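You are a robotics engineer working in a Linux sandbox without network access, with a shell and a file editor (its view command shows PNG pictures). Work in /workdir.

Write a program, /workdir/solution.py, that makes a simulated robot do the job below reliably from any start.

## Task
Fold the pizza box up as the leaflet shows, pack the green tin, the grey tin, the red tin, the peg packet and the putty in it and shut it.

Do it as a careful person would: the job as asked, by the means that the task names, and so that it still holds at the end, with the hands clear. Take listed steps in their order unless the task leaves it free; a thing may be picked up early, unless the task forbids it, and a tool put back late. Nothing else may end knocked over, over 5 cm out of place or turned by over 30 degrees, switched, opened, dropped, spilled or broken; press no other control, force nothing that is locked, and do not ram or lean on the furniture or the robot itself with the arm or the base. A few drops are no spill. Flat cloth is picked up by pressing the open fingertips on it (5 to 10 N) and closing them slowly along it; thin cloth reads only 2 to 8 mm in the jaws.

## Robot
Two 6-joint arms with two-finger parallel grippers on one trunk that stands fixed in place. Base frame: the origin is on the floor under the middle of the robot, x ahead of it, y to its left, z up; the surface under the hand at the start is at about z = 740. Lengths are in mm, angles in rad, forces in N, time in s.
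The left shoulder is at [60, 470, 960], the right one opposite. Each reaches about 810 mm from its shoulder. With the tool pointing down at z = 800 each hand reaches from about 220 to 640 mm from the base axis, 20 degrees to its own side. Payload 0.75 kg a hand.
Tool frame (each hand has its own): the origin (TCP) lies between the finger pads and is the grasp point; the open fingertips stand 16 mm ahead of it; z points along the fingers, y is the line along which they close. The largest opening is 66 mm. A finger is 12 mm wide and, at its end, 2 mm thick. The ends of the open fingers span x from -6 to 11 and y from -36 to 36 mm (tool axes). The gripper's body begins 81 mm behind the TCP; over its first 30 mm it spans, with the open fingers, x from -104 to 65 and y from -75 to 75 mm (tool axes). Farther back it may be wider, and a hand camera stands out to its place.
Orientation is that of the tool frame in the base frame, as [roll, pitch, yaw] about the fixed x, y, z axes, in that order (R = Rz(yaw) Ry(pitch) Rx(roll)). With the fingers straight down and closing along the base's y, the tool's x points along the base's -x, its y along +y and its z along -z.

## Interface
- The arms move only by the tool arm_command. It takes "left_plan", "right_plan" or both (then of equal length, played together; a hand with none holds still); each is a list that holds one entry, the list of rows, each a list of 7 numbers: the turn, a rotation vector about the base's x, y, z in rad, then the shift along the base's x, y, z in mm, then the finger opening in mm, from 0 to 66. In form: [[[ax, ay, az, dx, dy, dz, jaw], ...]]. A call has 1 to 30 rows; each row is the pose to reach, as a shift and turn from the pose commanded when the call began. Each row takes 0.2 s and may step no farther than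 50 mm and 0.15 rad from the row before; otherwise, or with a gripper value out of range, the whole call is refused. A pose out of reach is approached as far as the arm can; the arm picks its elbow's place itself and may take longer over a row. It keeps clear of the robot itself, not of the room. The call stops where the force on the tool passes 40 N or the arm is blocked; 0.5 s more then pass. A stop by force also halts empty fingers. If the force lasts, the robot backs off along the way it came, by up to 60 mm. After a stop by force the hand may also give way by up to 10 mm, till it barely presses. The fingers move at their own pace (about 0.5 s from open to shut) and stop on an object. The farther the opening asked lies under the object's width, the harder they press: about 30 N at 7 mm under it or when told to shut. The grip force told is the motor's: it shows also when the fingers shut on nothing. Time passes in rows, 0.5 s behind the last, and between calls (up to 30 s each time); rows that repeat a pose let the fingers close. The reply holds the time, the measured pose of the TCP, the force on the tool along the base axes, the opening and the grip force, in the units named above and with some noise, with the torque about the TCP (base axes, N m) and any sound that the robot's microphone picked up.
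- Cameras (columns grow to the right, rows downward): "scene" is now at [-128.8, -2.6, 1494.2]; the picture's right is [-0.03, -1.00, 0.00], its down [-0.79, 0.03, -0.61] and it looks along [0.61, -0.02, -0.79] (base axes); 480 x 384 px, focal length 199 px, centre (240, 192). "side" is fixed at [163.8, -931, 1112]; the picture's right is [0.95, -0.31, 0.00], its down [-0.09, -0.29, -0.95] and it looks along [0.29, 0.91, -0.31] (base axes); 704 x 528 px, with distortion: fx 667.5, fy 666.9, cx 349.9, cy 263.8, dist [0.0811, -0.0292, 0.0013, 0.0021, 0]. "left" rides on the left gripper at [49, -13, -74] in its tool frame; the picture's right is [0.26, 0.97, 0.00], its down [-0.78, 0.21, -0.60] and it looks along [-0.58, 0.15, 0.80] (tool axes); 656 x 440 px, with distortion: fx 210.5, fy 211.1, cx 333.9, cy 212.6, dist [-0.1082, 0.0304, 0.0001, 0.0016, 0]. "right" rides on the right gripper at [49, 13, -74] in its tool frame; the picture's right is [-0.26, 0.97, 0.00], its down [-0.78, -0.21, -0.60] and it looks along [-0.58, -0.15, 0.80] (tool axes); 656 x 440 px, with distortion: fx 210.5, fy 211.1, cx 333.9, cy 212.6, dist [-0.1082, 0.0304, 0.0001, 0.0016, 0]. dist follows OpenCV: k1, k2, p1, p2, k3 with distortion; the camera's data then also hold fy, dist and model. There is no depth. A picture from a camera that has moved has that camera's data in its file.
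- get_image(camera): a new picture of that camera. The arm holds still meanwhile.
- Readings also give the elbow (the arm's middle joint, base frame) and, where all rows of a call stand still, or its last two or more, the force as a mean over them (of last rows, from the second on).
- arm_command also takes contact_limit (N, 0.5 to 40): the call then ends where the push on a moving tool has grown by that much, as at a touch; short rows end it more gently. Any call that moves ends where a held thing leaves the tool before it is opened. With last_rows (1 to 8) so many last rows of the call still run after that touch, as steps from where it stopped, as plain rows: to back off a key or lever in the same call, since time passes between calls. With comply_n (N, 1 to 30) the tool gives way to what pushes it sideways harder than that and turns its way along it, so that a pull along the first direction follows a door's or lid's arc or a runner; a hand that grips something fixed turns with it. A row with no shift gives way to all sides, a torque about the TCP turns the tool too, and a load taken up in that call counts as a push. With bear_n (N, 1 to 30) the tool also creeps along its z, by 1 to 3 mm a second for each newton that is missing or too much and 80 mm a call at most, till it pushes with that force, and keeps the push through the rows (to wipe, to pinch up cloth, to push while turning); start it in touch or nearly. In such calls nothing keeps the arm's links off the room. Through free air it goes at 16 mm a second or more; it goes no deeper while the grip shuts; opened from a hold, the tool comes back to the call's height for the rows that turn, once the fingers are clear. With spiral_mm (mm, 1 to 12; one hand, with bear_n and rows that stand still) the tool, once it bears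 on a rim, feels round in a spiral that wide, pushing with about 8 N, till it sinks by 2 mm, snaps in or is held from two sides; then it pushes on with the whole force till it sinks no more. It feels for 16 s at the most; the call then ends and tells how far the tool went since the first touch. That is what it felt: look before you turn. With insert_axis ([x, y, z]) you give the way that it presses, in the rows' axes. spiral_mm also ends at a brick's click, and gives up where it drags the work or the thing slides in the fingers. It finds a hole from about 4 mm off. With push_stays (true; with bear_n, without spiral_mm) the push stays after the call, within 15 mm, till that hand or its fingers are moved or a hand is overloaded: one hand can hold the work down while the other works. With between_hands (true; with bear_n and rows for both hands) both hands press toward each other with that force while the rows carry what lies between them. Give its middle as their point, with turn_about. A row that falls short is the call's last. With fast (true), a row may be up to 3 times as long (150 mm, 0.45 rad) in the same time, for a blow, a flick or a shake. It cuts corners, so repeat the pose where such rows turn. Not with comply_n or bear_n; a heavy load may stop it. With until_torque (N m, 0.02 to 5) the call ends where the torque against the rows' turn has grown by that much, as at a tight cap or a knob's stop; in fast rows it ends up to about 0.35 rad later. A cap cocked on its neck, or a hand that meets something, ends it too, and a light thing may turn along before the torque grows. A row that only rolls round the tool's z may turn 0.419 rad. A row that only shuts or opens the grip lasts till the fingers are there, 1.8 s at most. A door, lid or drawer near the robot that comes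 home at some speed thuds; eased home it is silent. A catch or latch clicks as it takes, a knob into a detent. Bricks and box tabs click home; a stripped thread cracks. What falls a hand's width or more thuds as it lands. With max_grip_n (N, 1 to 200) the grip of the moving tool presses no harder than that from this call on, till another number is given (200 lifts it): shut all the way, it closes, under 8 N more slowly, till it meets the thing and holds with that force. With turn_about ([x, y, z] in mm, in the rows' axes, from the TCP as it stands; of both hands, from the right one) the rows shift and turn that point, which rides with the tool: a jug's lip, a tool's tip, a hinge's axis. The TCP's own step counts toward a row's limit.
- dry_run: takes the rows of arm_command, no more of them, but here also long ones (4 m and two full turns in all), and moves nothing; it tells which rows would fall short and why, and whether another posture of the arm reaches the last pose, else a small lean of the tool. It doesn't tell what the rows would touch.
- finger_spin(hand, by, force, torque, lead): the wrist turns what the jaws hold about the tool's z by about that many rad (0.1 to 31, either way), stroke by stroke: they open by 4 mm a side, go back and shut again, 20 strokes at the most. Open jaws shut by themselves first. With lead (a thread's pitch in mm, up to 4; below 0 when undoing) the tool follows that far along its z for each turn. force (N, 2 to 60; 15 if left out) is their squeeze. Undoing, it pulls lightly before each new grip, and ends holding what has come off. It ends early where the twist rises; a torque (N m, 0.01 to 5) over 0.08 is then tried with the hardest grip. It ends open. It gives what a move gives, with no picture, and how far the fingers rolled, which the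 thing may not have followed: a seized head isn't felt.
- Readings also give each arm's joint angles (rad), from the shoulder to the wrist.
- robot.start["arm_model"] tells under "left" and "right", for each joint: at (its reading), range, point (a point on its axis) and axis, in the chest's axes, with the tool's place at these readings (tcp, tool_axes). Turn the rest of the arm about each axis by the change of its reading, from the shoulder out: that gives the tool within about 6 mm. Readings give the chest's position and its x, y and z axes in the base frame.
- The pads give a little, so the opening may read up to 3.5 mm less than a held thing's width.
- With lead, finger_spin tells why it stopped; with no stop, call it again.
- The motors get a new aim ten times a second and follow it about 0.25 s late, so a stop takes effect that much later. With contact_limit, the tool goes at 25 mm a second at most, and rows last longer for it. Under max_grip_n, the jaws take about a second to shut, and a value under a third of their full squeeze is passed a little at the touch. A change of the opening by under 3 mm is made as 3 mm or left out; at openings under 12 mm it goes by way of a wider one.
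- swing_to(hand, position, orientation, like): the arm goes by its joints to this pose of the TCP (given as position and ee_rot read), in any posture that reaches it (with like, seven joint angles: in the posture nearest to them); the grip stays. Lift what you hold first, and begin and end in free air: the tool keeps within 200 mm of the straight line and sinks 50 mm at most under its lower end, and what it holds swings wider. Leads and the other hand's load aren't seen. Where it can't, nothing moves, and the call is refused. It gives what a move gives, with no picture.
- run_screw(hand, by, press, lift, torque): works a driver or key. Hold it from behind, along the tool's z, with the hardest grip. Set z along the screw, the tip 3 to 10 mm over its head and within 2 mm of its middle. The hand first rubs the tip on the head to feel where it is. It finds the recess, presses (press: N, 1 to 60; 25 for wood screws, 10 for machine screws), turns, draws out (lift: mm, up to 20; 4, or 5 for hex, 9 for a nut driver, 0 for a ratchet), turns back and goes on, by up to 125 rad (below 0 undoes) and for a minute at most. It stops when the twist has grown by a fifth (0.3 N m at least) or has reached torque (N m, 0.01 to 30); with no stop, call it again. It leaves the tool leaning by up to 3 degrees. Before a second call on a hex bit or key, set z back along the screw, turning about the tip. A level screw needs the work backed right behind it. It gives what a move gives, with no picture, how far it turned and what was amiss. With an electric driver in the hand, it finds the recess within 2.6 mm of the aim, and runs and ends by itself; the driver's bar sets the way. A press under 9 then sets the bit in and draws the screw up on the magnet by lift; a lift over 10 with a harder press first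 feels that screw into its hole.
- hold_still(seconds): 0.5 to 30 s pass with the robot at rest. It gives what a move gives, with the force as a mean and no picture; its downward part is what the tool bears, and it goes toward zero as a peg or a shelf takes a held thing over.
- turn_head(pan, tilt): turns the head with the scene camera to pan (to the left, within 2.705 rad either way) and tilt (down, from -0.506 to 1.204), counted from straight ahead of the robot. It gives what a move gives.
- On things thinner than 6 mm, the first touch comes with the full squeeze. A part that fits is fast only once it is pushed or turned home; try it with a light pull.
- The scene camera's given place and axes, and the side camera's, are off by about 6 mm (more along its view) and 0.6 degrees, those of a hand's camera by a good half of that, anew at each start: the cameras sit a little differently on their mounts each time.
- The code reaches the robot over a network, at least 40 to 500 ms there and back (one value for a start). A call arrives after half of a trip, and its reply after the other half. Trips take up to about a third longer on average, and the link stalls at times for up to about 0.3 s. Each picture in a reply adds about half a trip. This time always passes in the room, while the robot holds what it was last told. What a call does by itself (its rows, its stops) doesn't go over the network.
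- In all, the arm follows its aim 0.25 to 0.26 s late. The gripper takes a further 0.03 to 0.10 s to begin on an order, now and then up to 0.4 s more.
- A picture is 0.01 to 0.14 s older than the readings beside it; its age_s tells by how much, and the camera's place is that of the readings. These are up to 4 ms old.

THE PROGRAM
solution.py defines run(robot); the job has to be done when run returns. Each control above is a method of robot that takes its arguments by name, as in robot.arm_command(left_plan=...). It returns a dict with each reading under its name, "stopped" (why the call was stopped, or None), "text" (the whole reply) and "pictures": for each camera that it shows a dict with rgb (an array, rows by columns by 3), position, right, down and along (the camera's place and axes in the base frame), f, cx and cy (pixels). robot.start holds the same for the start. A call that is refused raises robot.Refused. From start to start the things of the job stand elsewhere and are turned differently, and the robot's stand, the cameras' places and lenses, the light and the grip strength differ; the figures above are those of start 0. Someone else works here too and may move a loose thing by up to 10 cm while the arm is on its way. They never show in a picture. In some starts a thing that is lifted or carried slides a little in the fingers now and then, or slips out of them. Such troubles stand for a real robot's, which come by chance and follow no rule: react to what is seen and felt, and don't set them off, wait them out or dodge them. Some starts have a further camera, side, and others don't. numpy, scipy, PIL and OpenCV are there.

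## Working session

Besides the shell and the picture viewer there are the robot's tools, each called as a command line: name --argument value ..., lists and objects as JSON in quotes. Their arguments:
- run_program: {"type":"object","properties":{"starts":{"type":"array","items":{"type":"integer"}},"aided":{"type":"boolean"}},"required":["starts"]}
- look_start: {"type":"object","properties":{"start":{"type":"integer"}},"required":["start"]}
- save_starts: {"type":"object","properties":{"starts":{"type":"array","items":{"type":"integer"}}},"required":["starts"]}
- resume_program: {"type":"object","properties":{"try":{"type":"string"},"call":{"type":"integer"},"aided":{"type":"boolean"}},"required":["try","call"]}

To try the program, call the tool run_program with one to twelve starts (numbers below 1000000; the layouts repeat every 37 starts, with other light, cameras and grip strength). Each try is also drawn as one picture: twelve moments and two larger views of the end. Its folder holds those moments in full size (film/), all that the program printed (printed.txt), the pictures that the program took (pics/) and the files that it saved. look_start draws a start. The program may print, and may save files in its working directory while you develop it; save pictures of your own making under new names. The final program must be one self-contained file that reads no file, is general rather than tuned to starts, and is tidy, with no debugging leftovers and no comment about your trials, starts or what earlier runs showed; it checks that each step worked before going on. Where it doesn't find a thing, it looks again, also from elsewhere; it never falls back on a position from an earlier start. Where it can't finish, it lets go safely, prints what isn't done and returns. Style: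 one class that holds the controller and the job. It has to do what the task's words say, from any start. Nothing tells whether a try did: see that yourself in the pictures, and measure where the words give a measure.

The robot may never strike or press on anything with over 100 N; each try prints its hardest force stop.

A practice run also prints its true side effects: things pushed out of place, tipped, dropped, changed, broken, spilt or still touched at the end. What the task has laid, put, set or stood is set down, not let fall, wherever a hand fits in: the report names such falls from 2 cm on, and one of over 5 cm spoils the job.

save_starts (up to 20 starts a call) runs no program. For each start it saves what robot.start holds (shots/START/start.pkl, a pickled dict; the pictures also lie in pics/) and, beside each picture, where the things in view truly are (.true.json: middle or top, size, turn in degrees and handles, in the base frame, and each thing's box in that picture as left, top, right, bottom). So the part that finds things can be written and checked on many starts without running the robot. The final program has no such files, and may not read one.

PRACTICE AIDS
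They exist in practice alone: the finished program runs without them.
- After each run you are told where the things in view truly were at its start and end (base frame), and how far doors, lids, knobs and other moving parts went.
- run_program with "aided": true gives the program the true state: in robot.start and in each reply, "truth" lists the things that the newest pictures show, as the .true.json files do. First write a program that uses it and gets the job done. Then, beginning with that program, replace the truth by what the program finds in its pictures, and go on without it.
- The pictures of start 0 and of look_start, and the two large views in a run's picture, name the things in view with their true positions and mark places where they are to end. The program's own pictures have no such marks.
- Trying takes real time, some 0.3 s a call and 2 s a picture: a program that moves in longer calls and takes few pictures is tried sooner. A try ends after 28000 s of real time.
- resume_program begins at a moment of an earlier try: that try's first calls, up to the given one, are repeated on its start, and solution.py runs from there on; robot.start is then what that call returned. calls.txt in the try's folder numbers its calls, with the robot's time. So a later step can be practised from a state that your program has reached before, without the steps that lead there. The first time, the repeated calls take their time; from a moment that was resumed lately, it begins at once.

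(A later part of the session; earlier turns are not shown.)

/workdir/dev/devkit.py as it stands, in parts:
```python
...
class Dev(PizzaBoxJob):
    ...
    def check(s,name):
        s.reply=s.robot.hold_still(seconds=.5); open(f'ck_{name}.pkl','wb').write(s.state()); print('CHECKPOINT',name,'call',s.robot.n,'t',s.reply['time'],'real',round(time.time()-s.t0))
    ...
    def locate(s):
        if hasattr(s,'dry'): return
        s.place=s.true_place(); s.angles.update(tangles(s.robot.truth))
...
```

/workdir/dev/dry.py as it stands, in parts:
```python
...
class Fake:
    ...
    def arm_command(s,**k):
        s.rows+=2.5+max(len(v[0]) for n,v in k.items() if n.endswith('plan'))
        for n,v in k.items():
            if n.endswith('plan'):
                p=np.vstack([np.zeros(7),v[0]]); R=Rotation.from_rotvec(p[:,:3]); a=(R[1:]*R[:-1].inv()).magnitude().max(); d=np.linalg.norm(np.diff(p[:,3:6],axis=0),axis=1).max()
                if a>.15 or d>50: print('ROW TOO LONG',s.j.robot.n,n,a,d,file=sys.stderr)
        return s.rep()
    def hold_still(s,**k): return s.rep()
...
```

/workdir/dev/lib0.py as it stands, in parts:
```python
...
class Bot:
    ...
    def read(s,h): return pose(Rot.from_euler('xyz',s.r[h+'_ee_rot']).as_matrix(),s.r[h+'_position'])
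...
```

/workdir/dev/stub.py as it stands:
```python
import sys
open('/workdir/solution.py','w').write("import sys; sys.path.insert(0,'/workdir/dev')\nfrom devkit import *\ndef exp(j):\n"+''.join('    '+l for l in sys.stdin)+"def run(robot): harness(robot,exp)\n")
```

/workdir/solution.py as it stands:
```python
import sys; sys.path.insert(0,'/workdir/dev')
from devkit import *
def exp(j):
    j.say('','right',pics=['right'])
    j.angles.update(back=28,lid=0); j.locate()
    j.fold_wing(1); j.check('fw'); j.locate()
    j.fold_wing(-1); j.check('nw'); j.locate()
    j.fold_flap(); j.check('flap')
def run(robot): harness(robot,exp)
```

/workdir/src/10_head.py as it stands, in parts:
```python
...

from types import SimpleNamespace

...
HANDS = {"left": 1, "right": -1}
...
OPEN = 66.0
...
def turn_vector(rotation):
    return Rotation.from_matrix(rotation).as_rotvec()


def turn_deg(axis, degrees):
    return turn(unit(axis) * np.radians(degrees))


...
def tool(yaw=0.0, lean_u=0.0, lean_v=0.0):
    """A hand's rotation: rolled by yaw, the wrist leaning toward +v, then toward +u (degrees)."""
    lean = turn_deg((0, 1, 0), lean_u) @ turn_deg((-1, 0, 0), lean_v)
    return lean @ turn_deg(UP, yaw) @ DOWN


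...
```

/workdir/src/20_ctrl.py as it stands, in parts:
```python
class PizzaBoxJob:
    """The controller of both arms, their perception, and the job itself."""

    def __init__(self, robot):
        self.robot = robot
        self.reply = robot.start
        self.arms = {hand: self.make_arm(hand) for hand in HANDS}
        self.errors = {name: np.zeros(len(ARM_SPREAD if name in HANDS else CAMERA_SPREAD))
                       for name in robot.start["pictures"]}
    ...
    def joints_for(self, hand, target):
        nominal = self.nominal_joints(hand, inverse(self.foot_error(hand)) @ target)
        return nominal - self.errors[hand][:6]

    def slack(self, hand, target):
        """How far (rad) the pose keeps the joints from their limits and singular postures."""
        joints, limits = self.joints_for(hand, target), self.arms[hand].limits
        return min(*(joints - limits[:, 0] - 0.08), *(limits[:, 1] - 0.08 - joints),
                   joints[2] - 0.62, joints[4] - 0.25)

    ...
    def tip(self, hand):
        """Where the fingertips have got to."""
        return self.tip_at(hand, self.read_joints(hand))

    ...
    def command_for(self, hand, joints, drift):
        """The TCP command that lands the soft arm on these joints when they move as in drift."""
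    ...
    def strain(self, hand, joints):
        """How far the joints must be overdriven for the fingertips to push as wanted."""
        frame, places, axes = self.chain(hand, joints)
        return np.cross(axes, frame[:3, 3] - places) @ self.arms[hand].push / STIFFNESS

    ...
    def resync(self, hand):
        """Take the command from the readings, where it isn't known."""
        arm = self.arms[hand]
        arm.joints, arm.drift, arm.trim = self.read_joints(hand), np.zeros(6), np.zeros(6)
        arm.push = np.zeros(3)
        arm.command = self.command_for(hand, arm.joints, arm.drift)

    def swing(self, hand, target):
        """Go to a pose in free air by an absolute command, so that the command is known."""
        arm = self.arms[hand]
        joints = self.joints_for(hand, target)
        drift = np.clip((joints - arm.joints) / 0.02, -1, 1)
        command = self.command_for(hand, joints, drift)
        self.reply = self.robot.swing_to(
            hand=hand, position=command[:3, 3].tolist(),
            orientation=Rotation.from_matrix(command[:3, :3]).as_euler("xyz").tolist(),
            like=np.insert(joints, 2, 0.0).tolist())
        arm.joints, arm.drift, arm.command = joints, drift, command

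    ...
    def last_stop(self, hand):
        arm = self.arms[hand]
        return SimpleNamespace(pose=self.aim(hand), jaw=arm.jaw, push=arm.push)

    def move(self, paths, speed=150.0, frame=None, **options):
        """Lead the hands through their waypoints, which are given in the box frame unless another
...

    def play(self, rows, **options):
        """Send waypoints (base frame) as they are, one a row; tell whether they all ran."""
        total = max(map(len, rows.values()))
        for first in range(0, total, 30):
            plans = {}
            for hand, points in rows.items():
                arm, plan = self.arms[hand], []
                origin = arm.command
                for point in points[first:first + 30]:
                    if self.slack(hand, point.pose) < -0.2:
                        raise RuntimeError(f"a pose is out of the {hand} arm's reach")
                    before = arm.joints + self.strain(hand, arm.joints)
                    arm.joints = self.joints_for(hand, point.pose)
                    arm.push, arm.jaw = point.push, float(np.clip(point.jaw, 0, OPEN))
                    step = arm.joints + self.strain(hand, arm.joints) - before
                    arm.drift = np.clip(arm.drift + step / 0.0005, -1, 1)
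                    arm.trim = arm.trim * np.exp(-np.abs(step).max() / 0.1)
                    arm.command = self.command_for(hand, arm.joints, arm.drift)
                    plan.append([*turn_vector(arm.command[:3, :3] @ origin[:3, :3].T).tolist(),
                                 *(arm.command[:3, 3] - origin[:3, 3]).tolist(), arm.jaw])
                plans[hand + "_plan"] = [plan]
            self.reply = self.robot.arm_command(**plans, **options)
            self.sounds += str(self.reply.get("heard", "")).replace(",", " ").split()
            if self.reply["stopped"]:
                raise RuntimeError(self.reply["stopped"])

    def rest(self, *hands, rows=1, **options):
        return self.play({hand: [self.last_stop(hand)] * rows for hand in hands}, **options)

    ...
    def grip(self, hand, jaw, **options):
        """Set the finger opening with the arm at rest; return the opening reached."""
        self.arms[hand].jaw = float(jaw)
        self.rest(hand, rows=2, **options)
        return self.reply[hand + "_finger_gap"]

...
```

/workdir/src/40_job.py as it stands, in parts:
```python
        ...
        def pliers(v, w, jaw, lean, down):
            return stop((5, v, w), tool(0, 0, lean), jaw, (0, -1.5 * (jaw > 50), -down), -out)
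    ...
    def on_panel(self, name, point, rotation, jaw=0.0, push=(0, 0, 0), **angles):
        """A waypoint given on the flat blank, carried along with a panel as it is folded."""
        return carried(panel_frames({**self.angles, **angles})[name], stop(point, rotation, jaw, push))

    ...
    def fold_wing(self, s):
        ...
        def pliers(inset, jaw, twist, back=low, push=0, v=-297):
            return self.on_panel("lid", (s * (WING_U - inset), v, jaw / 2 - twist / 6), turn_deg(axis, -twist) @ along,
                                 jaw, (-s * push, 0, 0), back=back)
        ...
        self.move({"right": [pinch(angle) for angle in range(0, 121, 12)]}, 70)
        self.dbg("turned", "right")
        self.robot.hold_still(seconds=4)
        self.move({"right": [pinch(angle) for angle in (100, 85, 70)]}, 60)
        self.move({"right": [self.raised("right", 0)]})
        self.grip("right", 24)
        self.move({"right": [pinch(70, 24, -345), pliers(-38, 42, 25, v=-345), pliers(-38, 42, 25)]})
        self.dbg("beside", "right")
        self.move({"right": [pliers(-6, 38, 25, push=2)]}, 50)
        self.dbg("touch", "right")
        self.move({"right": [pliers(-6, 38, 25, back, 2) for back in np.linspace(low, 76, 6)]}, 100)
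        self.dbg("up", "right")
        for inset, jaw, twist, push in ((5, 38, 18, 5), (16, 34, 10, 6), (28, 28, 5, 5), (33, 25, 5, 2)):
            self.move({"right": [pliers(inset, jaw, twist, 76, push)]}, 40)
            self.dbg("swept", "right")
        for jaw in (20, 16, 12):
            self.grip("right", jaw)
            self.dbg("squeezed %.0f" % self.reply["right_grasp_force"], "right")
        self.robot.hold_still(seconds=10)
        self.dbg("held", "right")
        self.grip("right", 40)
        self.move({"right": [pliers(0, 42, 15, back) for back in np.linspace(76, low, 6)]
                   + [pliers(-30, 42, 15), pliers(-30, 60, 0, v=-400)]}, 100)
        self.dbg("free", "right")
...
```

```bash
cd /workdir; ./o | cut -c1-220; W=1500 python3 dev/sheet.py - side 1-999 3 -380,120,220
```

```text
== /workdir/runs/042_start2
[151]  R [   0.8 -282.2  238.7] e[ 0.8 -0.1 -0.2] g50 f[ 0  1 -4] |
[153] round R [ 115.3 -271.    96. ] e[-2.6  1.9 -0.7] g64 f[0 0 3] |
[155] turned R [  71.4 -259.4  118.7] e[-0.   0.7 -1.7] g2 f[ 8  4 -5] | FW=119 back=31 lid=-3.0
[160] beside R [ 123.2 -264.   109. ] e[-1.7  1.6 -1.3] g40 f[-2  0  3] | FW=68 box=393 -14 741 y1 t0
[161] touch R [  96.3 -267.2  110. ] e[ 3.4 -0.7  1.4] g37 f[11 -2 -3] | box=392 -15 741 y0 t0
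[162] up R [  92.1 -133.3  198. ] e[-0.8 -1.3 -1.1] g38 f[-8 -5 -3] | FW=73 back=74 box=391 -15 741 y0 t0
[163] swept R [  82.4 -133.9  198.7] e[ 0.5 -3.  -0.6] g38 f[14  5  1] | FW=92 back=73 lid=5
[164] swept R [  69.1 -135.9  198.5] e[-1.8 -4.4 -0.8] g34 f[14  5  0] | FW=119 back=72 lid=6
[165] swept R [  61.3 -140.2  197.8] e[ 2.4 -6.6 -0.9] g27 f[13  3  0] | FW=135 lid=5
  !! call 166 stopped: stopped in row 2 (right hand): the held thing left the tool; the commanded pose is now the measured one
Traceback (most recent call last):
  File "/workdir/dev/devkit.py", line 61, in harness
    try: fn(j)
         ~~^^^
  File "solution.py", line 6, in exp
    j.fold_wing(1); j.check('fw'); j.locate()
    ~~~~~~~~~~~^^^
  File "/tmp/built_4605.py", line 882, in fold_wing
    self.move({"right": [pliers(inset, jaw, twist, 76, push)]}, 40)
    ~~~~~~~~~^^^^^^^^^^^^^^^^^^^^^^^^^^^^^^^^^^^^^^^^^^^^^^^^^^^^^^
  File "/tmp/built_4605.py", line 428, in move
    return self.play(rows, **options)
           ~~~~~~~~~^^^^^^^^^^^^^^^^^
  File "/tmp/built_4605.py", line 454, in play
    raise RuntimeError(self.reply["stopped"])
RuntimeError: stopped in row 2 (right hand): the held thing left the tool; the commanded pose is now the measured one
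real 78Traceback (most recent call last):
  File "/workdir/dev/sheet.py", line 24, in <module>
    cv2.imwrite('/workdir/tmp/a.png',np.vstack([np.hstack(ims[i:i+cols]) for i in range(0,len(ims),cols)])[:,:,::-1])
                                     ~~~~~~~~~^^^^^^^^^^^^^^^^^^^^^^^^^^^^^^^^^^^^^^^^^^^^^^^^^^^^^^^^^^^^
    return _nx.concatenate(arrs, 0, dtype=dtype, casting=casting)
           ~~~~~~~~~~~~~~~^^^^^^^^^^^^^^^^^^^^^^^^^^^^^^^^^^^^^^^
ValueError: need at least one array to concatenate
```

View /workdir/tmp/a.png

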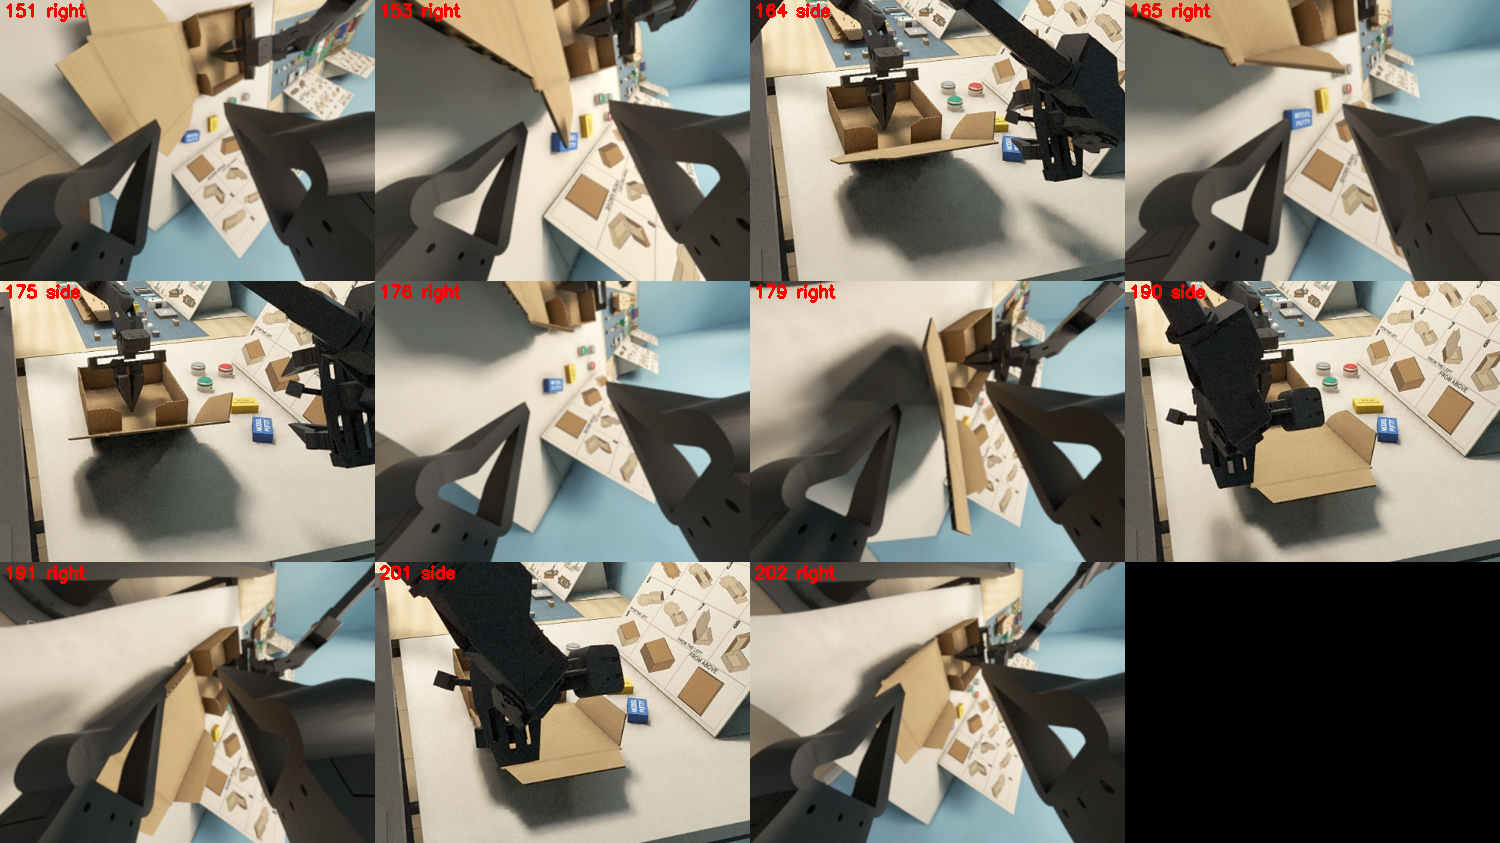

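```bash
cd /workdir; python3 - <<'E'
s=open('src/40_job.py').read()
a=s.index("        for inset, jaw, twist, push in ((5, 38"); b=s.index("        for jaw in (20, 16, 12):")
s=s[:a]+'''        self.move({"right": [pliers(5, 36, 18, 76, 5), pliers(17, 36, 10, 76, 6)]}, 40)
        self.dbg("swept", "right")
        self.grip("right", 28)
        self.move({"right": [pliers(31, 28, 5, 76, 3)]}, 40)
        self.dbg("swept", "right")
'''+s[b:]
s=s.replace("pliers(-6, 38,","pliers(-6, 36,")
open('src/40_job.py','w').write(s)
E
```

```text
(no output)
```

resume_program --try "040_start2" --call 150 --aided true

```text
start 2: the program ran to its end; ended at 420 s after 15 calls; force stops 0; side effects: pz box is still touched; pz box lid is still touched; pz box left dust is still touched; picture: runs/043_start2/film.png
truly, at the start (base frame, mm): pizza box middle [361.0, -26.0, 741.0], turned -178.0 degrees; green tin middle [562.0, 15.0, 752.0], turned 104.0 degrees; pizza box inside top [361.0, -28.0, 743.0], turned -178.0 degrees; grey tin middle [579.0, 99.0, 752.0], turned 154.0 degrees; red tin middle [635.0, 72.0, 752.0], turned 96.0 degrees; peg packet middle [601.0, -87.0, 749.0], turned 168.0 degrees; putty middle [592.0, -183.0, 750.0], turned 64.0 degrees; pizza box inner wall middle [354.0, 156.0, 741.0], turned to -0.0 degrees (shut 90.0, open 0.0); pizza box wall top middle [355.0, 127.0, 741.0], turned to -0.0 degrees (shut 90.0, open 0.0); pizza box front wall middle [356.0, 97.0, 741.0], turned to -0.0 degrees (shut 90.0, open 0.0); pizza box right front ear middle [238.0, 92.0, 741.0], turned to -0.0 degrees (shut 90.0, open 0.0); pizza box back wall middle [366.0, -149.0, 741.0], turned to -0.0 degrees (shut 90.0, open 0.0);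 pizza box right back ear middle [248.0, -153.0, 741.0], turned to 0.0 degrees (shut 90.0, open 0.0); pizza box left front ear middle [474.0, 101.0, 741.0], turned to -0.0 degrees (shut 90.0, open 0.0); pizza box right side middle [243.0, -31.0, 741.0], turned to 0.0 degrees (shut 90.0, open 0.0); pizza box lid middle [371.0, -267.0, 741.0], turned to 0.0 degrees (shut 90.0, open 0.0)
truly, at the end (base frame, mm): pizza box middle [392.0, -15.0, 741.0], turned 180.0 degrees; green tin middle [562.0, 15.0, 752.0], turned 104.0 degrees; pizza box inside top [392.0, -17.0, 743.0], turned 180.0 degrees; grey tin middle [579.0, 99.0, 752.0], turned 154.0 degrees; red tin middle [635.0, 72.0, 752.0], turned 96.0 degrees; peg packet middle [601.0, -87.0, 749.0], turned 168.0 degrees; putty middle [592.0, -183.0, 750.0], turned 64.0 degrees; pizza box left lid wing middle [464.0, -137.0, 888.0], turned to 135.5 degrees (shut 90.0, open 0.0); pizza box back wall middle [392.0, -120.0, 767.0], turned to 71.0 degrees (shut 90.0, open 0.0); pizza box lid flap middle [391.0, -177.0, 991.0], turned to 0.5 degrees (shut 90.0, open 0.0); pizza box right back ear middle [329.0, -109.0, 768.0], turned to 89.1 degrees (shut 90.0, open 0.0); pizza box left back ear middle [454.0, -109.0, 768.0], turned to 89.0 degrees (shut 90.0, open 0.0); pizza box right side middle [300.0, -15.0, 768.0], turned to 89.7 degrees (shut 90.0, open 0.0); pizza box left side middle [483.0, -15.0, 768.0], turned to 89.7 degrees (shut 90.0, open 0.0); pizza box lid middle [392.0, -150.0, 881.0], turned to 5.3 degrees (shut 90.0, open 0.0); pizza box inner wall middle [392.0, 75.0, 769.0], turned to 97.5 degrees (shut 90.0, open 0.0)
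truly, parts that move: pizza box inner wall turns from 90 (shut) to 0 (open) degrees: -0 at the start, -0 to 97.5 on the way, 97.5 at the end; pizza box wall top turns from 90 (shut) to 0 (open) degrees: -0 at the start, -0 to 81.7 on the way, 81.7 at the end; pizza box front wall turns from 90 (shut) to 0 (open) degrees: -0 at the start, -0 to 89.5 on the way, 89.5 at the end; pizza box right front ear turns from 90 (shut) to 0 (open) degrees: -0 at the start, -0 to 89.6 on the way, 89.6 at the end; pizza box back wall turns from 90 (shut) to 0 (open) degrees: -0 at the start, -0 to 73.8 on the way, 71 at the end; pizza box right back ear turns from 90 (shut) to 0 (open) degrees: 0 at the start, 0 to 89.1 on the way, 89.1 at the end; pizza box left front ear turns from 90 (shut) to 0 (open) degrees: -0 at the start, -0 to -0 on the way, -0 at the end; pizza box right side turns from 90 (shut) to 0 (open) degrees: 0 at the start, 0 to 89.8 on the way, 89.7 at the end
```

```bash
cd /workdir; ./o | cut -c1-220; rm tmp/a.png; W=1500 python3 dev/sheet.py - side 1-999 3 -380,120,220
```

```text
== /workdir/runs/043_start2
[151]  R [   0.8 -282.2  238.7] e[ 0.8 -0.1 -0.2] g50 f[ 0  1 -4] |
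[153] round R [ 115.3 -271.    96. ] e[-2.6  1.9 -0.7] g64 f[0 0 3] |
[155] turned R [  71.4 -259.4  118.7] e[-0.   0.7 -1.7] g2 f[ 8  4 -5] | FW=119 back=31 lid=-3.0
[160] beside R [ 124.1 -263.9  109.7] e[-0.8  1.7 -0.6] g40 f[0 0 3] | FW=68 box=393 -14 741 y1 t0
[161] touch R [  97.  -270.2  108.8] e[ 4.1 -3.2  1.1] g37 f[12 -1 -4] | box=392 -15 741 y0 t0
[162] up R [  92.4 -134.4  197.5] e[-0.5 -1.3 -1.3] g38 f[-8 -6 -3] | FW=75 back=73 flap=1 lid=4.7
[163] swept R [  70.  -132.6  197.7] e[ 0.1 -2.  -1.8] g35 f[14  5  0] | FW=121 back=74 lid=6
  !! call 165 stopped: stopped in row 2 (right hand): the held thing left the tool; the commanded pose is now the measured one
Traceback (most recent call last):
  File "/workdir/dev/devkit.py", line 61, in harness
    try: fn(j)
         ~~^^^
  File "solution.py", line 6, in exp
    j.fold_wing(1); j.check('fw'); j.locate()
    ~~~~~~~~~~~^^^
  File "/tmp/built_4665.py", line 884, in fold_wing
    self.move({"right": [pliers(31, 28, 5, 76, 3)]}, 40)
    ~~~~~~~~~^^^^^^^^^^^^^^^^^^^^^^^^^^^^^^^^^^^^^^^^^^^
  File "/tmp/built_4665.py", line 428, in move
    return self.play(rows, **options)
           ~~~~~~~~~^^^^^^^^^^^^^^^^^
  File "/tmp/built_4665.py", line 454, in play
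    raise RuntimeError(self.reply["stopped"])
RuntimeError: stopped in row 2 (right hand): the held thing left the tool; the commanded pose is now the measured one
real 36Traceback (most recent call last):
  File "/workdir/dev/sheet.py", line 24, in <module>
    cv2.imwrite('/workdir/tmp/a.png',np.vstack([np.hstack(ims[i:i+cols]) for i in range(0,len(ims),cols)])[:,:,::-1])
                                     ~~~~~~~~~^^^^^^^^^^^^^^^^^^^^^^^^^^^^^^^^^^^^^^^^^^^^^^^^^^^^^^^^^^^^
    return _nx.concatenate(arrs, 0, dtype=dtype, casting=casting)
           ~~~~~~~~~~~~~~~^^^^^^^^^^^^^^^^^^^^^^^^^^^^^^^^^^^^^^^
ValueError: need at least one array to concatenate
```

View /workdir/tmp/a.png

```text
The path /workdir/tmp/a.png does not exist. Please provide a valid path.
```

```bash
cd /workdir; cat > tmp/st.py <<'E'
import sys; sys.path.insert(0,'dev')
from devkit import *
for run in sorted(glob.glob('runs/*')):
    if not os.path.exists(run+'/log.pkl'): continue
    L=pickle.load(open(run+'/log.pkl','rb'))
    L=[e for e in L if len(e)>4 and 'left_position' in e[3] and e[4]]
    for i,e in enumerate(L):
        if e[3].get('stopped'):
            print(run,e[0],e[3]['stopped'][:80])
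            for k in L[max(i-1,0):i+2]:
                A=pickle.loads(k[4])['arms']
                print('  ',k[0],*[f"{h[0]} {np.array(k[3][h+'_position'])} d{np.array(k[3][h+'_position'])-A[h].command[:3,3]} g{k[3][h+'_finger_gap']:.1f} gf{k[3][h+'_grasp_force']:.1f} fz{k[3][h+'_wrist_force'][2]:.0f}" for h in HANDS])
E
python3 tmp/st.py | tail -28; python3 -c "
import pickle
L=pickle.load(open('runs/043_start2/log.pkl','rb')); print(L[-1][3]['text'])"
```

```text
time: 420.0
left_position: [396.0, -33.9, 760.0]
left_ee_rot: [-3.049, 0.415, 1.677]
left_wrist_force: [1.3, -1.1, 3.2]
left_wrist_torque: [0.1, 0.01, 0.04]
left_finger_gap: 0.0
left_grasp_force: 25.7
left_joint angles: [0.885, 0.965, 0.0, 1.093, 0.414, 0.826, -0.843]
left_elbow: [238.1, 253.0, 1082.1]
right_position: [461.3, -156.9, 958.0]
right_ee_rot: [2.85, -0.073, 2.975]
right_wrist_force: [3.5, 1.6, 2.2]
right_wrist_torque: [-0.12, 0.12, -0.04]
right_finger_gap: 28.5
right_grasp_force: 3.1
right_joint angles: [0.56, 0.45, 0.0, 1.307, 0.279, 1.253, 0.665]
right_elbow: [215.9, -372.1, 1204.1]
right joints allow a turn about the tool's z of: [2.269, -3.665]
chest position: [-0.0, 0.2, 959.9]
chest axes: [[1.0, 0.0, 0.0001], [0.0, 1.0, -0.0001], [-0.0001, 0.0001, 1.0]]
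head pan, tilt: [0.052, 0.887]
stopped in row 2 (right hand): the held thing left the tool; the commanded pose is now the measured oneTraceback (most recent call last):
  File "/workdir/tmp/st.py", line 6, in <module>
    L=[e for e in L if len(e)>4 and 'left_position' in e[3] and e[4]]
                                    ^^^^^^^^^^^^^^^^^^^^^^^
TypeError: argument of type 'NoneType' is not iterable
```

```bash
cd /workdir; sed -i "s/if len(e)>4 and /if len(e)>4 and e[3] and /" tmp/st.py; python3 tmp/st.py | tail -24
```

```text
runs/028_start2 45 stopped in row 1 (left hand): the force on the tool passed its limit at 40 N (th
   44 l [421.1  22.1 763.6] d[ 33.3 -11.7  46.2] g0.0 gf25.8 fz30 r [295.3 -33.7 799.8] d[-42.9   3.  -17.6] g66.0 gf1.5 fz6
   45 l [422.9  22.  765. ] d[ 35.1 -11.8  47.6] g0.0 gf0.0 fz-1 r [292.5 -30.8 801.1] d[-90.1  24.4  23. ] g51.0 gf0.0 fz0
   46 l [422.9  22.1 764.8] d[ 35.1 -11.7  47.4] g0.0 gf0.0 fz1 r [304.  -41.4 845. ] d[ -3.3 -10.3 -23.2] g36.0 gf0.1 fz-3
runs/034_start2 98 stopped in row 3 (left hand): the force on the tool passed its limit at 46 N (th
   97 l [399.3  71.9 809.1] d[ 2.2 -3.5 19.6] g39.2 gf3.9 fz27 r [383.5 -70.7 761.5] d[18.1 12.1 30.7] g0.0 gf25.8 fz27
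   98 l [399.1  76.4 809.7] d[-1.5 -6.7 32.7] g39.8 gf0.3 fz3 r [383.4 -70.3 762.3] d[18.  12.5 31.5] g0.0 gf25.8 fz4
   99 l [403.5  81.1 810.4] d[ 0.4 -6.7 25.8] g11.0 gf33.3 fz38 r [384.7 -70.7 762.6] d[19.3 12.1 31.8] g0.0 gf26.0 fz2
runs/035_start2 100 stopped in row 1 (left hand): the held thing left the tool; the commanded pose i
   99 l [399.   84.  781.6] d[-1.5 -2.1  5. ] g21.5 gf12.6 fz15 r [383.7 -70.8 761.5] d[18.3 12.  30.7] g0.0 gf25.9 fz27
   100 l [399.   84.3 782.1] d[-4.1 -3.6 -5.5] g18.8 gf24.6 fz0 r [383.9 -70.5 762.1] d[18.5 12.3 31.3] g0.0 gf25.8 fz5
runs/039_start2 116 stopped in row 3 (right hand): the arm was blocked (hand on the other arm); the 
   115 l [402.6  22.1 761.6] d[ 18.2 -11.   28.1] g0.0 gf26.2 fz20 r [ 352.9 -104.2  794. ] d[ 27.6 -28.5  -8.3] g2.2 gf32.7 fz0
   116 l [401.1  21.5 761.4] d[ 16.7 -11.6  27.9] g0.0 gf25.8 fz0 r [ 364.7 -110.9  794.1] d[ 47.7 -41.3  -8.2] g2.0 gf33.2 fz-2
runs/042_start2 166 stopped in row 2 (right hand): the held thing left the tool; the commanded pose 
   165 l [396.  -34.  759.9] d[ 13.3 -24.8  44.2] g0.0 gf25.6 fz30 r [ 462.1 -155.6  958.7] d[ 12.8 -15.1 -17.3] g27.2 gf1.0 fz0
   166 l [395.3 -34.4 760. ] d[ 12.6 -25.2  44.3] g0.0 gf25.9 fz2 r [ 460.9 -157.8  958. ] d[  7.6  -7.9 -18.1] g25.0 gf3.0 fz2
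runs/043_start2 165 stopped in row 2 (right hand): the held thing left the tool; the commanded pose 
   164 l [396.6 -33.3 760.1] d[ 13.9 -24.1  44.4] g0.0 gf25.8 fz30 r [ 470.2 -148.   958.9] d[ 12.3 -12.7 -18.6] g29.2 gf4.5 fz-0
   165 l [396.  -33.9 760. ] d[ 13.3 -24.7  44.3] g0.0 gf25.7 fz3 r [ 461.3 -156.9  958. ] d[  9.5 -11.7 -18.4] g28.5 gf3.1 fz2
```

```bash
cd /workdir; python3 - <<'E'
s=open('src/20_ctrl.py').read()
a=s.index("    def play(self"); b=s.index("    def rest(self")
s=s[:a]+'''    def plan(self, hand, points):
        """The rows of one call for these waypoints (base frame)."""
        arm, rows = self.arms[hand], []
        origin = arm.command
        for point in points:
            before = arm.joints + self.strain(hand, arm.joints)
            arm.joints = self.joints_for(hand, point.pose)
            arm.push, arm.jaw = point.push, float(np.clip(point.jaw, 0, OPEN))
            step = arm.joints + self.strain(hand, arm.joints) - before
            arm.drift = np.clip(arm.drift + step / 0.0005, -1, 1)
            arm.trim = arm.trim * np.exp(-np.abs(step).max() / 0.1)
            arm.command = self.command_for(hand, arm.joints, arm.drift)
            rows.append([*turn_vector(arm.command[:3, :3] @ origin[:3, :3].T).tolist(),
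                         *(arm.command[:3, 3] - origin[:3, 3]).tolist(), arm.jaw])
        return rows

    def play(self, rows, **options):
        """Send waypoints (base frame) as they are, one a row. Card that yields between the jaws
        ends a call as if it had slipped; then both hands take up where they left off."""
        if any(self.slack(hand, point.pose) < -0.2 for hand in rows for point in rows[hand]):
            raise Setback("a pose is out of reach")
        while any(rows.values()):
            plans = {hand + "_plan": [self.plan(hand, points[:30])] for hand, points in rows.items()}
            self.reply = self.robot.arm_command(**plans, **options)
            self.sounds += re.findall(r"\\w+", str(self.reply.get("heard")))
            done, reason = 30, self.reply["stopped"]
            if reason:
                goals = {hand: [self.last_stop(hand)] for hand in HANDS}
                for hand in HANDS:
                    self.anchor(hand)
                row = re.search(r"row (\\d+).*held thing", reason)
                if not row:
                    raise Setback(reason)
                done = int(row[1])
                goals.update({hand: points[:done][-1:] for hand, points in rows.items()})
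                self.move(goals, 40, np.eye(4))
            rows = {hand: points[done:] for hand, points in rows.items()}

'''+s[b:]
s=s.replace('''    def swing(self, hand, target):''','''    def anchor(self, hand):
        """Command the hand to where it is, so that its command is known again."""
        self.resync(hand)
        self.swing(hand, self.tip(hand))

    def swing(self, hand, target):''')
s=s.replace('class PizzaBoxJob:','''class Setback(Exception):
    """A step did not go as planned."""


class PizzaBoxJob:''')
open('src/20_ctrl.py','w').write(s)
s=open('src/10_head.py').read()
s=s.replace("from types import","import re\nfrom types import")
open('src/10_head.py','w').write(s)
E
python3 dev/dry.py | tail -1
```

```text
dry ok, calls 199 robot time 78
```

resume_program --try "040_start2" --call 150 --aided true

```text
start 2: the program ran to its end; ended at 550 s after 76 calls; force stops 0; side effects: pz box is still touched; picture: runs/044_start2/film.png
truly, at the start (base frame, mm): pizza box middle [361.0, -26.0, 741.0], turned -178.0 degrees; green tin middle [562.0, 15.0, 752.0], turned 104.0 degrees; pizza box inside top [361.0, -28.0, 743.0], turned -178.0 degrees; grey tin middle [579.0, 99.0, 752.0], turned 154.0 degrees; red tin middle [635.0, 72.0, 752.0], turned 96.0 degrees; peg packet middle [601.0, -87.0, 749.0], turned 168.0 degrees; putty middle [592.0, -183.0, 750.0], turned 64.0 degrees; pizza box inner wall middle [354.0, 156.0, 741.0], turned to -0.0 degrees (shut 90.0, open 0.0); pizza box wall top middle [355.0, 127.0, 741.0], turned to -0.0 degrees (shut 90.0, open 0.0); pizza box front wall middle [356.0, 97.0, 741.0], turned to -0.0 degrees (shut 90.0, open 0.0); pizza box right front ear middle [238.0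, 92.0, 741.0], turned to -0.0 degrees (shut 90.0, open 0.0); pizza box back wall middle [366.0, -149.0, 741.0], turned to -0.0 degrees (shut 90.0, open 0.0); pizza box right back ear middle [248.0, -153.0, 741.0], turned to 0.0 degrees (shut 90.0, open 0.0); pizza box left front ear middle [474.0, 101.0, 741.0], turned to -0.0 degrees (shut 90.0, open 0.0); pizza box right side middle [243.0, -31.0, 741.0], turned to 0.0 degrees (shut 90.0, open 0.0); pizza box lid middle [371.0, -267.0, 741.0], turned to 0.0 degrees (shut 90.0, open 0.0)
truly, at the end (base frame, mm): pizza box middle [401.0, -2.0, 741.0], turned -161.0 degrees; green tin middle [562.0, 15.0, 752.0], turned 104.0 degrees; pizza box inside top [401.0, -3.0, 743.0], turned -161.0 degrees; grey tin middle [579.0, 99.0, 752.0], turned 154.0 degrees; red tin middle [635.0, 72.0, 752.0], turned 96.0 degrees; peg packet middle [601.0, -87.0, 749.0], turned 168.0 degrees; putty middle [592.0, -183.0, 750.0], turned 64.0 degrees; pizza box right back ear middle [373.0, -111.0, 768.0], turned to 88.7 degrees (shut 90.0, open 0.0); pizza box left back ear middle [491.0, -70.0, 768.0], turned to 88.5 degrees (shut 90.0, open 0.0); pizza box back wall middle [441.0, -117.0, 750.0], turned to 19.5 degrees (shut 90.0, open 0.0); pizza box right side middle [314.0, -32.0, 768.0], turned to 89.6 degrees (shut 90.0, open 0.0); pizza box left side middle [487.0, 28.0, 768.0], turned to 89.5 degrees (shut 90.0, open 0.0); pizza box lid flap middle [508.0, -309.0, 838.0], turned to 57.2 degrees (shut 90.0, open 0.0); pizza box inner wall middle [371.0, 83.0, 769.0], turned to 97.4 degrees (shut 90.0, open 0.0); pizza box front wall middle [369.0, 90.0, 768.0], turned to 89.5 degrees (shut 90.0, open 0.0); pizza box wall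 top middle [370.0, 86.0, 795.0], turned to 81.7 degrees (shut 90.0, open 0.0)
truly, parts that move: pizza box inner wall turns from 90 (shut) to 0 (open) degrees: -0 at the start, -0 to 97.5 on the way, 97.4 at the end; pizza box wall top turns from 90 (shut) to 0 (open) degrees: -0 at the start, -0 to 81.7 on the way, 81.7 at the end; pizza box front wall turns from 90 (shut) to 0 (open) degrees: -0 at the start, -0 to 89.5 on the way, 89.5 at the end; pizza box right front ear turns from 90 (shut) to 0 (open) degrees: -0 at the start, -0 to 89.6 on the way, 89.6 at the end; pizza box back wall turns from 90 (shut) to 0 (open) degrees: -0 at the start, -0 to 74.6 on the way, 19.5 at the end; pizza box right back ear turns from 90 (shut) to 0 (open) degrees: 0 at the start, 0 to 89.1 on the way, 88.7 at the end; pizza box left front ear turns from 90 (shut) to 0 (open) degrees: -0 at the start, -0 to -0 on the way, -0 at the end; pizza box right side turns from 90 (shut) to 0 (open) degrees: 0 at the start, 0 to 89.8 on the way, 89.6 at the end
```

```bash
cd /workdir; ./o | cut -c1-220; W=1500 python3 dev/sheet.py - side 1-999 3 -380,120,220; sed -i 's/i+2\]/i+5]/' tmp/st.py; python3 tmp/st.py | grep -A6 044_ | head -7
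```

```text
== /workdir/runs/044_start2
[151]  R [   0.8 -282.2  238.7] e[ 0.8 -0.1 -0.2] g50 f[ 0  1 -4] |
[153] round R [ 115.3 -271.    96. ] e[-2.6  1.9 -0.7] g64 f[0 0 3] |
[155] turned R [  71.4 -259.4  118.7] e[-0.   0.7 -1.7] g2 f[ 8  4 -5] | FW=119 back=31 lid=-3.0
[160] beside R [ 124.1 -263.9  109.7] e[-0.8  1.7 -0.6] g40 f[0 0 3] | FW=68 box=393 -14 741 y1 t0
[161] touch R [  96.8 -270.3  108.6] e[ 3.9 -3.4  1. ] g37 f[11 -1 -3] | box=392 -15 741 y0 t0
[162] up R [  91.9 -134.1  197.6] e[-1.  -1.1 -1.2] g38 f[-8 -6 -3] | FW=76 back=73 lid=4.9
[163] swept R [  69.8 -132.5  197.5] e[-0.1 -1.9 -1.9] g38 f[13  5  0] | FW=120 back=74 lid=6
  !! call 165 stopped: stopped in row 2 (right hand): the held thing left the tool; the commanded pose is now the measured one
[168] swept R [  60.  -138.7  197.3] e[ 4.1 -5.  -1.4] g28 f[ 1 -5  0] | FW=137 back=71 box=391 -14 741 y0 t0 lid=5
  !! call 169 stopped: stopped in row 1 (right hand): the held thing left the tool; the commanded pose is now the measured one
[173] squeezed 2 R [  55.8 -138.1  197.2] e[-0.1 -4.4 -1.5] g20 f[ 7  2 -3] | FW=150 back=72 box=390 -14 741 y0 t0 lid=6
  !! call 174 stopped: stopped in row 1 (right hand): the held thing left the tool; the commanded pose is now the measured one
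[178] squeezed 4 R [  55.2 -134.4  197.6] e[-0.7 -0.8 -1.1] g16 f[-4 -5  0] | FW=158 back=74 box=390 -13 741 y0 t0 lid=5
  !! call 179 stopped: stopped in row 2 (right hand): the held thing left the tool; the commanded pose is now the measured one
[182] squeezed 3 R [  54.6 -134.6  197.5] e[-1.3 -1.  -1.2] g12 f[ 9  4 -3] | FW=164 box=389 -12 741 y0 t0
[183] held R [  54.6 -134.6  197.5] e[-1.3 -1.  -1.2] g12 f[ 9  4 -3] | box=389 -11 741 y0 t0
[185] free R [ 118.6 -354.3  170.4] e[ 1.7 -4.5 -0.4] g60 f[ 0  2 -4] | back=32 box=393 -10 741 y6 t0 inner=97
[187]  |
CHECKPOINT fw call 188 t 464.9 real 118
[190] round R [-115.9 -265.3  107.7] e[2.  1.4 0.4] g66 f[ 1 -2  4] |
[192] turned R [ -73.8 -250.6  129.8] e[-2.4  2.  -0.3] g2 f[-9  1 -1] | NW=119 back=35 box=392 -10 741 y6 t0 flap=-4.4 lid=-2.4
[197] beside R [-126.7 -261.   120.3] e[-1.8 -2.4 -0.1] g41 f[ 1 -2  2] | NW=68 back=32
[198] touch R [ -95.6 -263.   115.8] e[-2.7 -2.9 -2.1] g38 f[-11  -5   3] | back=31 box=394 -7 741 y10 t0 flap=-1.3
[199] up R [-100.9 -128.5  200. ] e[-8.   4.5  1.1] g38 f[-12  -8   3] | back=70 box=395 -6 741 y11 t0
[200] swept R [ -72.5 -127.9  199.7] e[-2.6  2.7  0.2] g35 f[-16  -8   1] | NW=79 box=400 -4 741 y17 t0
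[202] swept R [ -64.3 -127.9  200.2] e[-8.4  5.7  1.5] g29 f[-17  -9   4] | NW=85 box=402 -2 741 y18 t0 lid=8
[203] squeezed 8 R [ -62.3 -127.6  199.8] e[-6.4  6.   1.1] g22 f[-15  -9   3] | back=67 box=402 -2 741 y19 t0 flap=-1.2 lid=11
[204] squeezed 4 R [ -60.5 -128.5  199.7] e[-4.6  5.2  1. ] g18 f[-9 -4  2] | NW=88 back=66 lid=10
[205] squeezed 1 R [ -55.5 -131.4  200. ] e[0.4 2.3 1.3] g12 f[-6 -4  1] | NW=98 back=67 lid=8
[206] held R [ -55.5 -131.4  200. ] e[0.4 2.3 1.3] g12 f[-6 -4  1] | box=402 -2 741 y20 t0 lid=7
[208] free R [-116.3 -339.3  184.4] e[ 0.6 -0.3 -1.6] g60 f[-1  2 -4] | NW=68 back=24 box=402 -2 741 y19 t0
[210]  |
CHECKPOINT nw call 211 t 522.9 real 226
[213] round R [   1.4 -327.5  105.2] e[1.4 1.9 1.1] g66 f[ 9  0 -4] | lid=-2.2
[215] turned R [   1.  -328.1  101.1] e[1.  2.2 1.9] g2 f[7 0 0] | flap=17 lid=-1.3
[216] turned R [   0.7 -327.9   95. ] e[0.7 1.6 1.8] g2 f[10  0  0] | back=21 box=401 -2 741 y19 t0 flap=37 lid=-1.2
[217] turned R [   0.7 -326.6   86.9] e[0.7 0.9 1.4] g2 f[9 1 0] | back=18 flap=58
[218] turned R [   0.7 -324.4   75.7] e[ 0.7  0.2 -0.3] g2 f[-6 -2  2] | FW=99 back=15 flap=79
[219] turned R [   0.3 -321.8   64.1] e[ 0.3 -0.5 -0.7] g2 f[-8 -5  2] | back=13 flap=99
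[223] free R [   0.2 -320.6  181.6] e[0.2 1.2 0.1] g40 f[ 0  1 -3] | back=20 flap=57
[225]  |
CHECKPOINT flap call 226 t 550.2 real 271
real 271
runs/044_start2 165 stopped in row 2 (right hand): the held thing left the tool; the commanded pose 
   164 l [396.6 -33.3 760.1] d[ 13.9 -24.1  44.4] g0.0 gf25.8 fz30 r [ 469.9 -148.   958.8] d[ 12.  -12.7 -18.7] g29.0 gf4.9 fz-0
   165 l [395.9 -33.7 759.7] d[ 13.2 -24.5  44. ] g0.0 gf25.7 fz3 r [ 460.7 -156.5  958. ] d[  8.9 -11.3 -18.4] g28.2 gf2.8 fz2
   166 l [395.9 -33.6 760. ] d[ -5.    6.5 -18.1] g0.0 gf25.4 fz1 r [ 460.8 -156.5  958. ] d[  9.  -11.3 -18.4] g28.2 gf2.4 fz1
   167 l [395.9 -33.4 760. ] d[ -5.    6.7 -18.1] g0.0 gf25.8 fz-0 r [ 460.8 -156.6  958. ] d[ -2.1  -1.8 -13.8] g28.2 gf3.0 fz-2
   168 l [396.6 -33.3 760. ] d[ 12.3 -25.2  44.3] g0.0 gf26.4 fz29 r [ 460.6 -154.1  958.1] d[  8.4 -13.3 -10.2] g28.2 gf1.7 fz0
   169 l [395.9 -33.9 759.9] d[ 11.6 -25.8  44.2] g0.0 gf26.0 fz3 r [ 458.8 -152.1  958.1] d[  6.6 -11.3 -10.2] g20.5 gf2.5 fz3
```

```bash
cd /workdir; python3 dev/stub.py <<'E'
j.say('','right',pics=['right'])
j.angles.update(back=28,lid=-3); j.locate()
for s,lam in ((1,16),(-1,28)):
    name = "far wing" if s > 0 else "near wing"
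    def pinch(angle, jaw=0.0, v=-298):
        return j.on_panel(name, (s * (WING_U + 40), v, CARD / 2), turn_deg(UP, lam * s) @ tool(0,0,-90), jaw, (0, -2 * (jaw == 0), 0), **{name: angle})
    j.move({"right": [pinch(0, OPEN, -400), pinch(0, OPEN)]})
    j.grip('right',0)
    j.move({"right": [pinch(angle) for angle in range(0, 121, 12)]}, 70)
    for a in (130,138,144,150,156):
        j.move({"right": [pinch(a)]}, 40); j.say('%d'%a,'right')
    j.say('',pics=['side','scene','left','right'])
    j.robot.hold_still(seconds=10)
    j.move({"right": [pinch(angle) for angle in (135,120,105,90)]}, 70)
    j.grip('right',24); j.move({'right':[pinch(90,24,-400)]}); j.say('free','right',pics=['right']); j.locate()
j.check('w')
E
python3 dev/dry.py | tail -12
```

```text
160 right flap 0.14 rail [  50. -271.  104.]
162 right flap 0.05 fingertop [  57. -267.  112.]
162 right slack -0.05 [0.03 0.38 2.08 1.39 0.94 3.03] [  59. -266.  115.]
167 right stand 0.00 cam [-127. -278.   89.]
168 right stand 0.00 cam [-127. -278.   89.]
169 right stand 0.00 cam [-127. -278.   89.]
171 right flap 2.15 rail [ -57. -267.  113.]
172 right flap 0.86 rail [ -56. -267.  112.]
173 right flap 0.05 rail [ -52. -269.  107.]
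174 right flap 0.20 rail [ -50. -271.  104.]
176 right flap 0.60 fingertop [ -52. -270.  106.]
dry ok, calls 178 robot time 65
```

resume_program --try "040_start2" --call 150 --aided true

```text
start 2: the program ran to its end; ended at 481 s after 43 calls; force stops 0; side effects: pz box is still touched; picture: runs/045_start2/film.png
truly, at the start (base frame, mm): pizza box middle [361.0, -26.0, 741.0], turned -178.0 degrees; green tin middle [562.0, 15.0, 752.0], turned 104.0 degrees; pizza box inside top [361.0, -28.0, 743.0], turned -178.0 degrees; grey tin middle [579.0, 99.0, 752.0], turned 154.0 degrees; red tin middle [635.0, 72.0, 752.0], turned 96.0 degrees; peg packet middle [601.0, -87.0, 749.0], turned 168.0 degrees; putty middle [592.0, -183.0, 750.0], turned 64.0 degrees; pizza box inner wall middle [354.0, 156.0, 741.0], turned to -0.0 degrees (shut 90.0, open 0.0); pizza box wall top middle [355.0, 127.0, 741.0], turned to -0.0 degrees (shut 90.0, open 0.0); pizza box front wall middle [356.0, 97.0, 741.0], turned to -0.0 degrees (shut 90.0, open 0.0); pizza box right front ear middle [238.0, 92.0, 741.0], turned to -0.0 degrees (shut 90.0, open 0.0); pizza box back wall middle [366.0, -149.0, 741.0], turned to -0.0 degrees (shut 90.0, open 0.0); pizza box right back ear middle [248.0, -153.0, 741.0], turned to 0.0 degrees (shut 90.0, open 0.0); pizza box left front ear middle [474.0, 101.0, 741.0], turned to -0.0 degrees (shut 90.0, open 0.0); pizza box right side middle [243.0, -31.0, 741.0], turned to 0.0 degrees (shut 90.0, open 0.0); pizza box lid middle [371.0, -267.0, 741.0], turned to 0.0 degrees (shut 90.0, open 0.0)
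truly, at the end (base frame, mm): pizza box middle [390.0, -17.0, 741.0], turned 172.0 degrees; green tin middle [562.0, 15.0, 752.0], turned 104.0 degrees; pizza box inside top [389.0, -18.0, 743.0], turned 172.0 degrees; grey tin middle [579.0, 99.0, 752.0], turned 154.0 degrees; red tin middle [635.0, 72.0, 752.0], turned 96.0 degrees; peg packet middle [601.0, -87.0, 749.0], turned 168.0 degrees; putty middle [592.0, -183.0, 750.0], turned 64.0 degrees; pizza box right back ear middle [314.0, -100.0, 768.0], turned to 89.0 degrees (shut 90.0, open 0.0); pizza box left back ear middle [438.0, -118.0, 768.0], turned to 88.9 degrees (shut 90.0, open 0.0); pizza box lid flap middle [341.0, -354.0, 823.0], turned to 0.9 degrees (shut 90.0, open 0.0); pizza box back wall middle [372.0, -136.0, 753.0], turned to 26.6 degrees (shut 90.0, open 0.0); pizza box right side middle [299.0, -3.0, 768.0], turned to 89.7 degrees (shut 90.0, open 0.0); pizza box left side middle [480.0, -30.0, 768.0], turned to 89.6 degrees (shut 90.0, open 0.0); pizza box inner wall middle [402.0, 72.0, 769.0], turned to 97.4 degrees (shut 90.0, open 0.0); pizza box wall top middle [403.0, 76.0, 795.0], turned to 81.7 degrees (shut 90.0, open 0.0); pizza box left front ear middle [465.0, 67.0, 768.0], turned to 89.6 degrees (shut 90.0, open 0.0)
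truly, parts that move: pizza box inner wall turns from 90 (shut) to 0 (open) degrees: -0 at the start, -0 to 97.5 on the way, 97.4 at the end; pizza box wall top turns from 90 (shut) to 0 (open) degrees: -0 at the start, -0 to 81.7 on the way, 81.7 at the end; pizza box front wall turns from 90 (shut) to 0 (open) degrees: -0 at the start, -0 to 89.5 on the way, 89.5 at the end; pizza box right front ear turns from 90 (shut) to 0 (open) degrees: -0 at the start, -0 to 89.6 on the way, 89.6 at the end; pizza box back wall turns from 90 (shut) to 0 (open) degrees: -0 at the start, -0 to 51.1 on the way, 26.6 at the end; pizza box right back ear turns from 90 (shut) to 0 (open) degrees: 0 at the start, 0 to 89.1 on the way, 89 at the end; pizza box left front ear turns from 90 (shut) to 0 (open) degrees: -0 at the start, -0 to 89.6 on the way, 89.6 at the end; pizza box right side turns from 90 (shut) to 0 (open) degrees: 0 at the start, 0 to 89.8 on the way, 89.7 at the end
```

```bash
cd /workdir; ./o | cut -c1-220; W=1500 python3 dev/sheet.py - side,scene,right 152-999 4 -380,120,220
```

```text
== /workdir/runs/045_start2
[151]  R [   0.8 -282.2  238.7] e[ 0.8 -0.1 -0.2] g50 f[ 0  1 -4] |
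[155] 130 R [  61.2 -264.   115.3] e[ 0.   0.2 -2.6] g2 f[ 6  3 -4] | FW=128 back=29 lid=-4.4
  !! call 157 stopped: stopped in row 28 (right hand): the held thing left the tool; the commanded pose is now the measured one
[161] 138 R [  60.  -269.7  115.5] e[ 2.9 -3.9  1.1] g0 f[ 4  0 -3] | FW=-5 back=48 box=390 -18 741 y-8 t0 flap=1.2 lid=-6
[162] 144 R [  56.8 -271.4  112.2] e[ 2.3 -4.2  0.7] g0 f[1 0 3] | back=47
[163] 150 R [  55.  -272.8  108.2] e[ 2.8 -4.1 -0.1] g0 f[1 0 2] | back=46 lid=-7
[164] 156 R [  56.4 -276.9  106.5] e[ 6.1 -6.6  1.5] g0 f[4 0 3] | back=44 box=389 -17 741 y-8 t0
[168]  | flap=1.1
[175] free R [  77.6 -352.   180.4] e[-9.3  0.3 10.3] g24 f[ 1  1 -4] | back=27
[179] 130 R [ -33.8 -365.2  144.5] e[ 27.4 -97.5  31.9] g0 f[-1  0 -2] | flap=1.0
[180] 138 R [ -28.7 -368.7  141.3] e[ 28.4 -99.4  32.2] g0 f[-4  1  1] |
[181] 144 R [ -24.2 -370.5  137.9] e[ 30.3 -99.9  31.8] g0 f[-3  0  0] |
[182] 150 R [ -21.2 -373.1  133. ] e[  31.  -101.2   30.1] g0 f[-4  1  1] |
[183] 156 R [ -19.2 -375.5  127.9] e[  31.2 -102.1   28.5] g0 f[-4  1  1] |
[187]  |
[192] free R [ -36.9 -363.9  150.2] e[ 50.   -6.4 -11.8] g24 f[ 4 -1 -1] | box=390 -17 741 y-8 t0 flap=0.9 inner=97
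CHECKPOINT w call 193 t 481.1 real 166
real 166
```

```bash
cd /workdir; sed -i 's/((1,16),(-1,28))/((1,22),(-1,15))/; s/tool(0,0,-90), jaw/tool(90+90*s,0,-90), jaw/' solution.py; python3 dev/dry.py | tail -12
```

```text
156 right flap 1.82 rail [  57. -267.  113.]
157 right flap 0.78 rail [  55. -268.  110.]
158 right flap 0.30 rail [  52. -269.  107.]
159 right flap 0.01 fingertop [  51. -270.  105.]
161 right flap 1.55 rail [  52. -270.  106.]
168 right flap 1.21 fingertop [ -57. -267.  113.]
169 right flap 0.97 fingertop [ -56. -267.  112.]
170 right flap 0.89 fingertop [ -52. -269.  107.]
171 right flap 0.44 fingertop [ -50. -271.  104.]
173 right flap 0.20 fingertop [ -52. -270.  106.]
dry ok, calls 175 robot time 43
```

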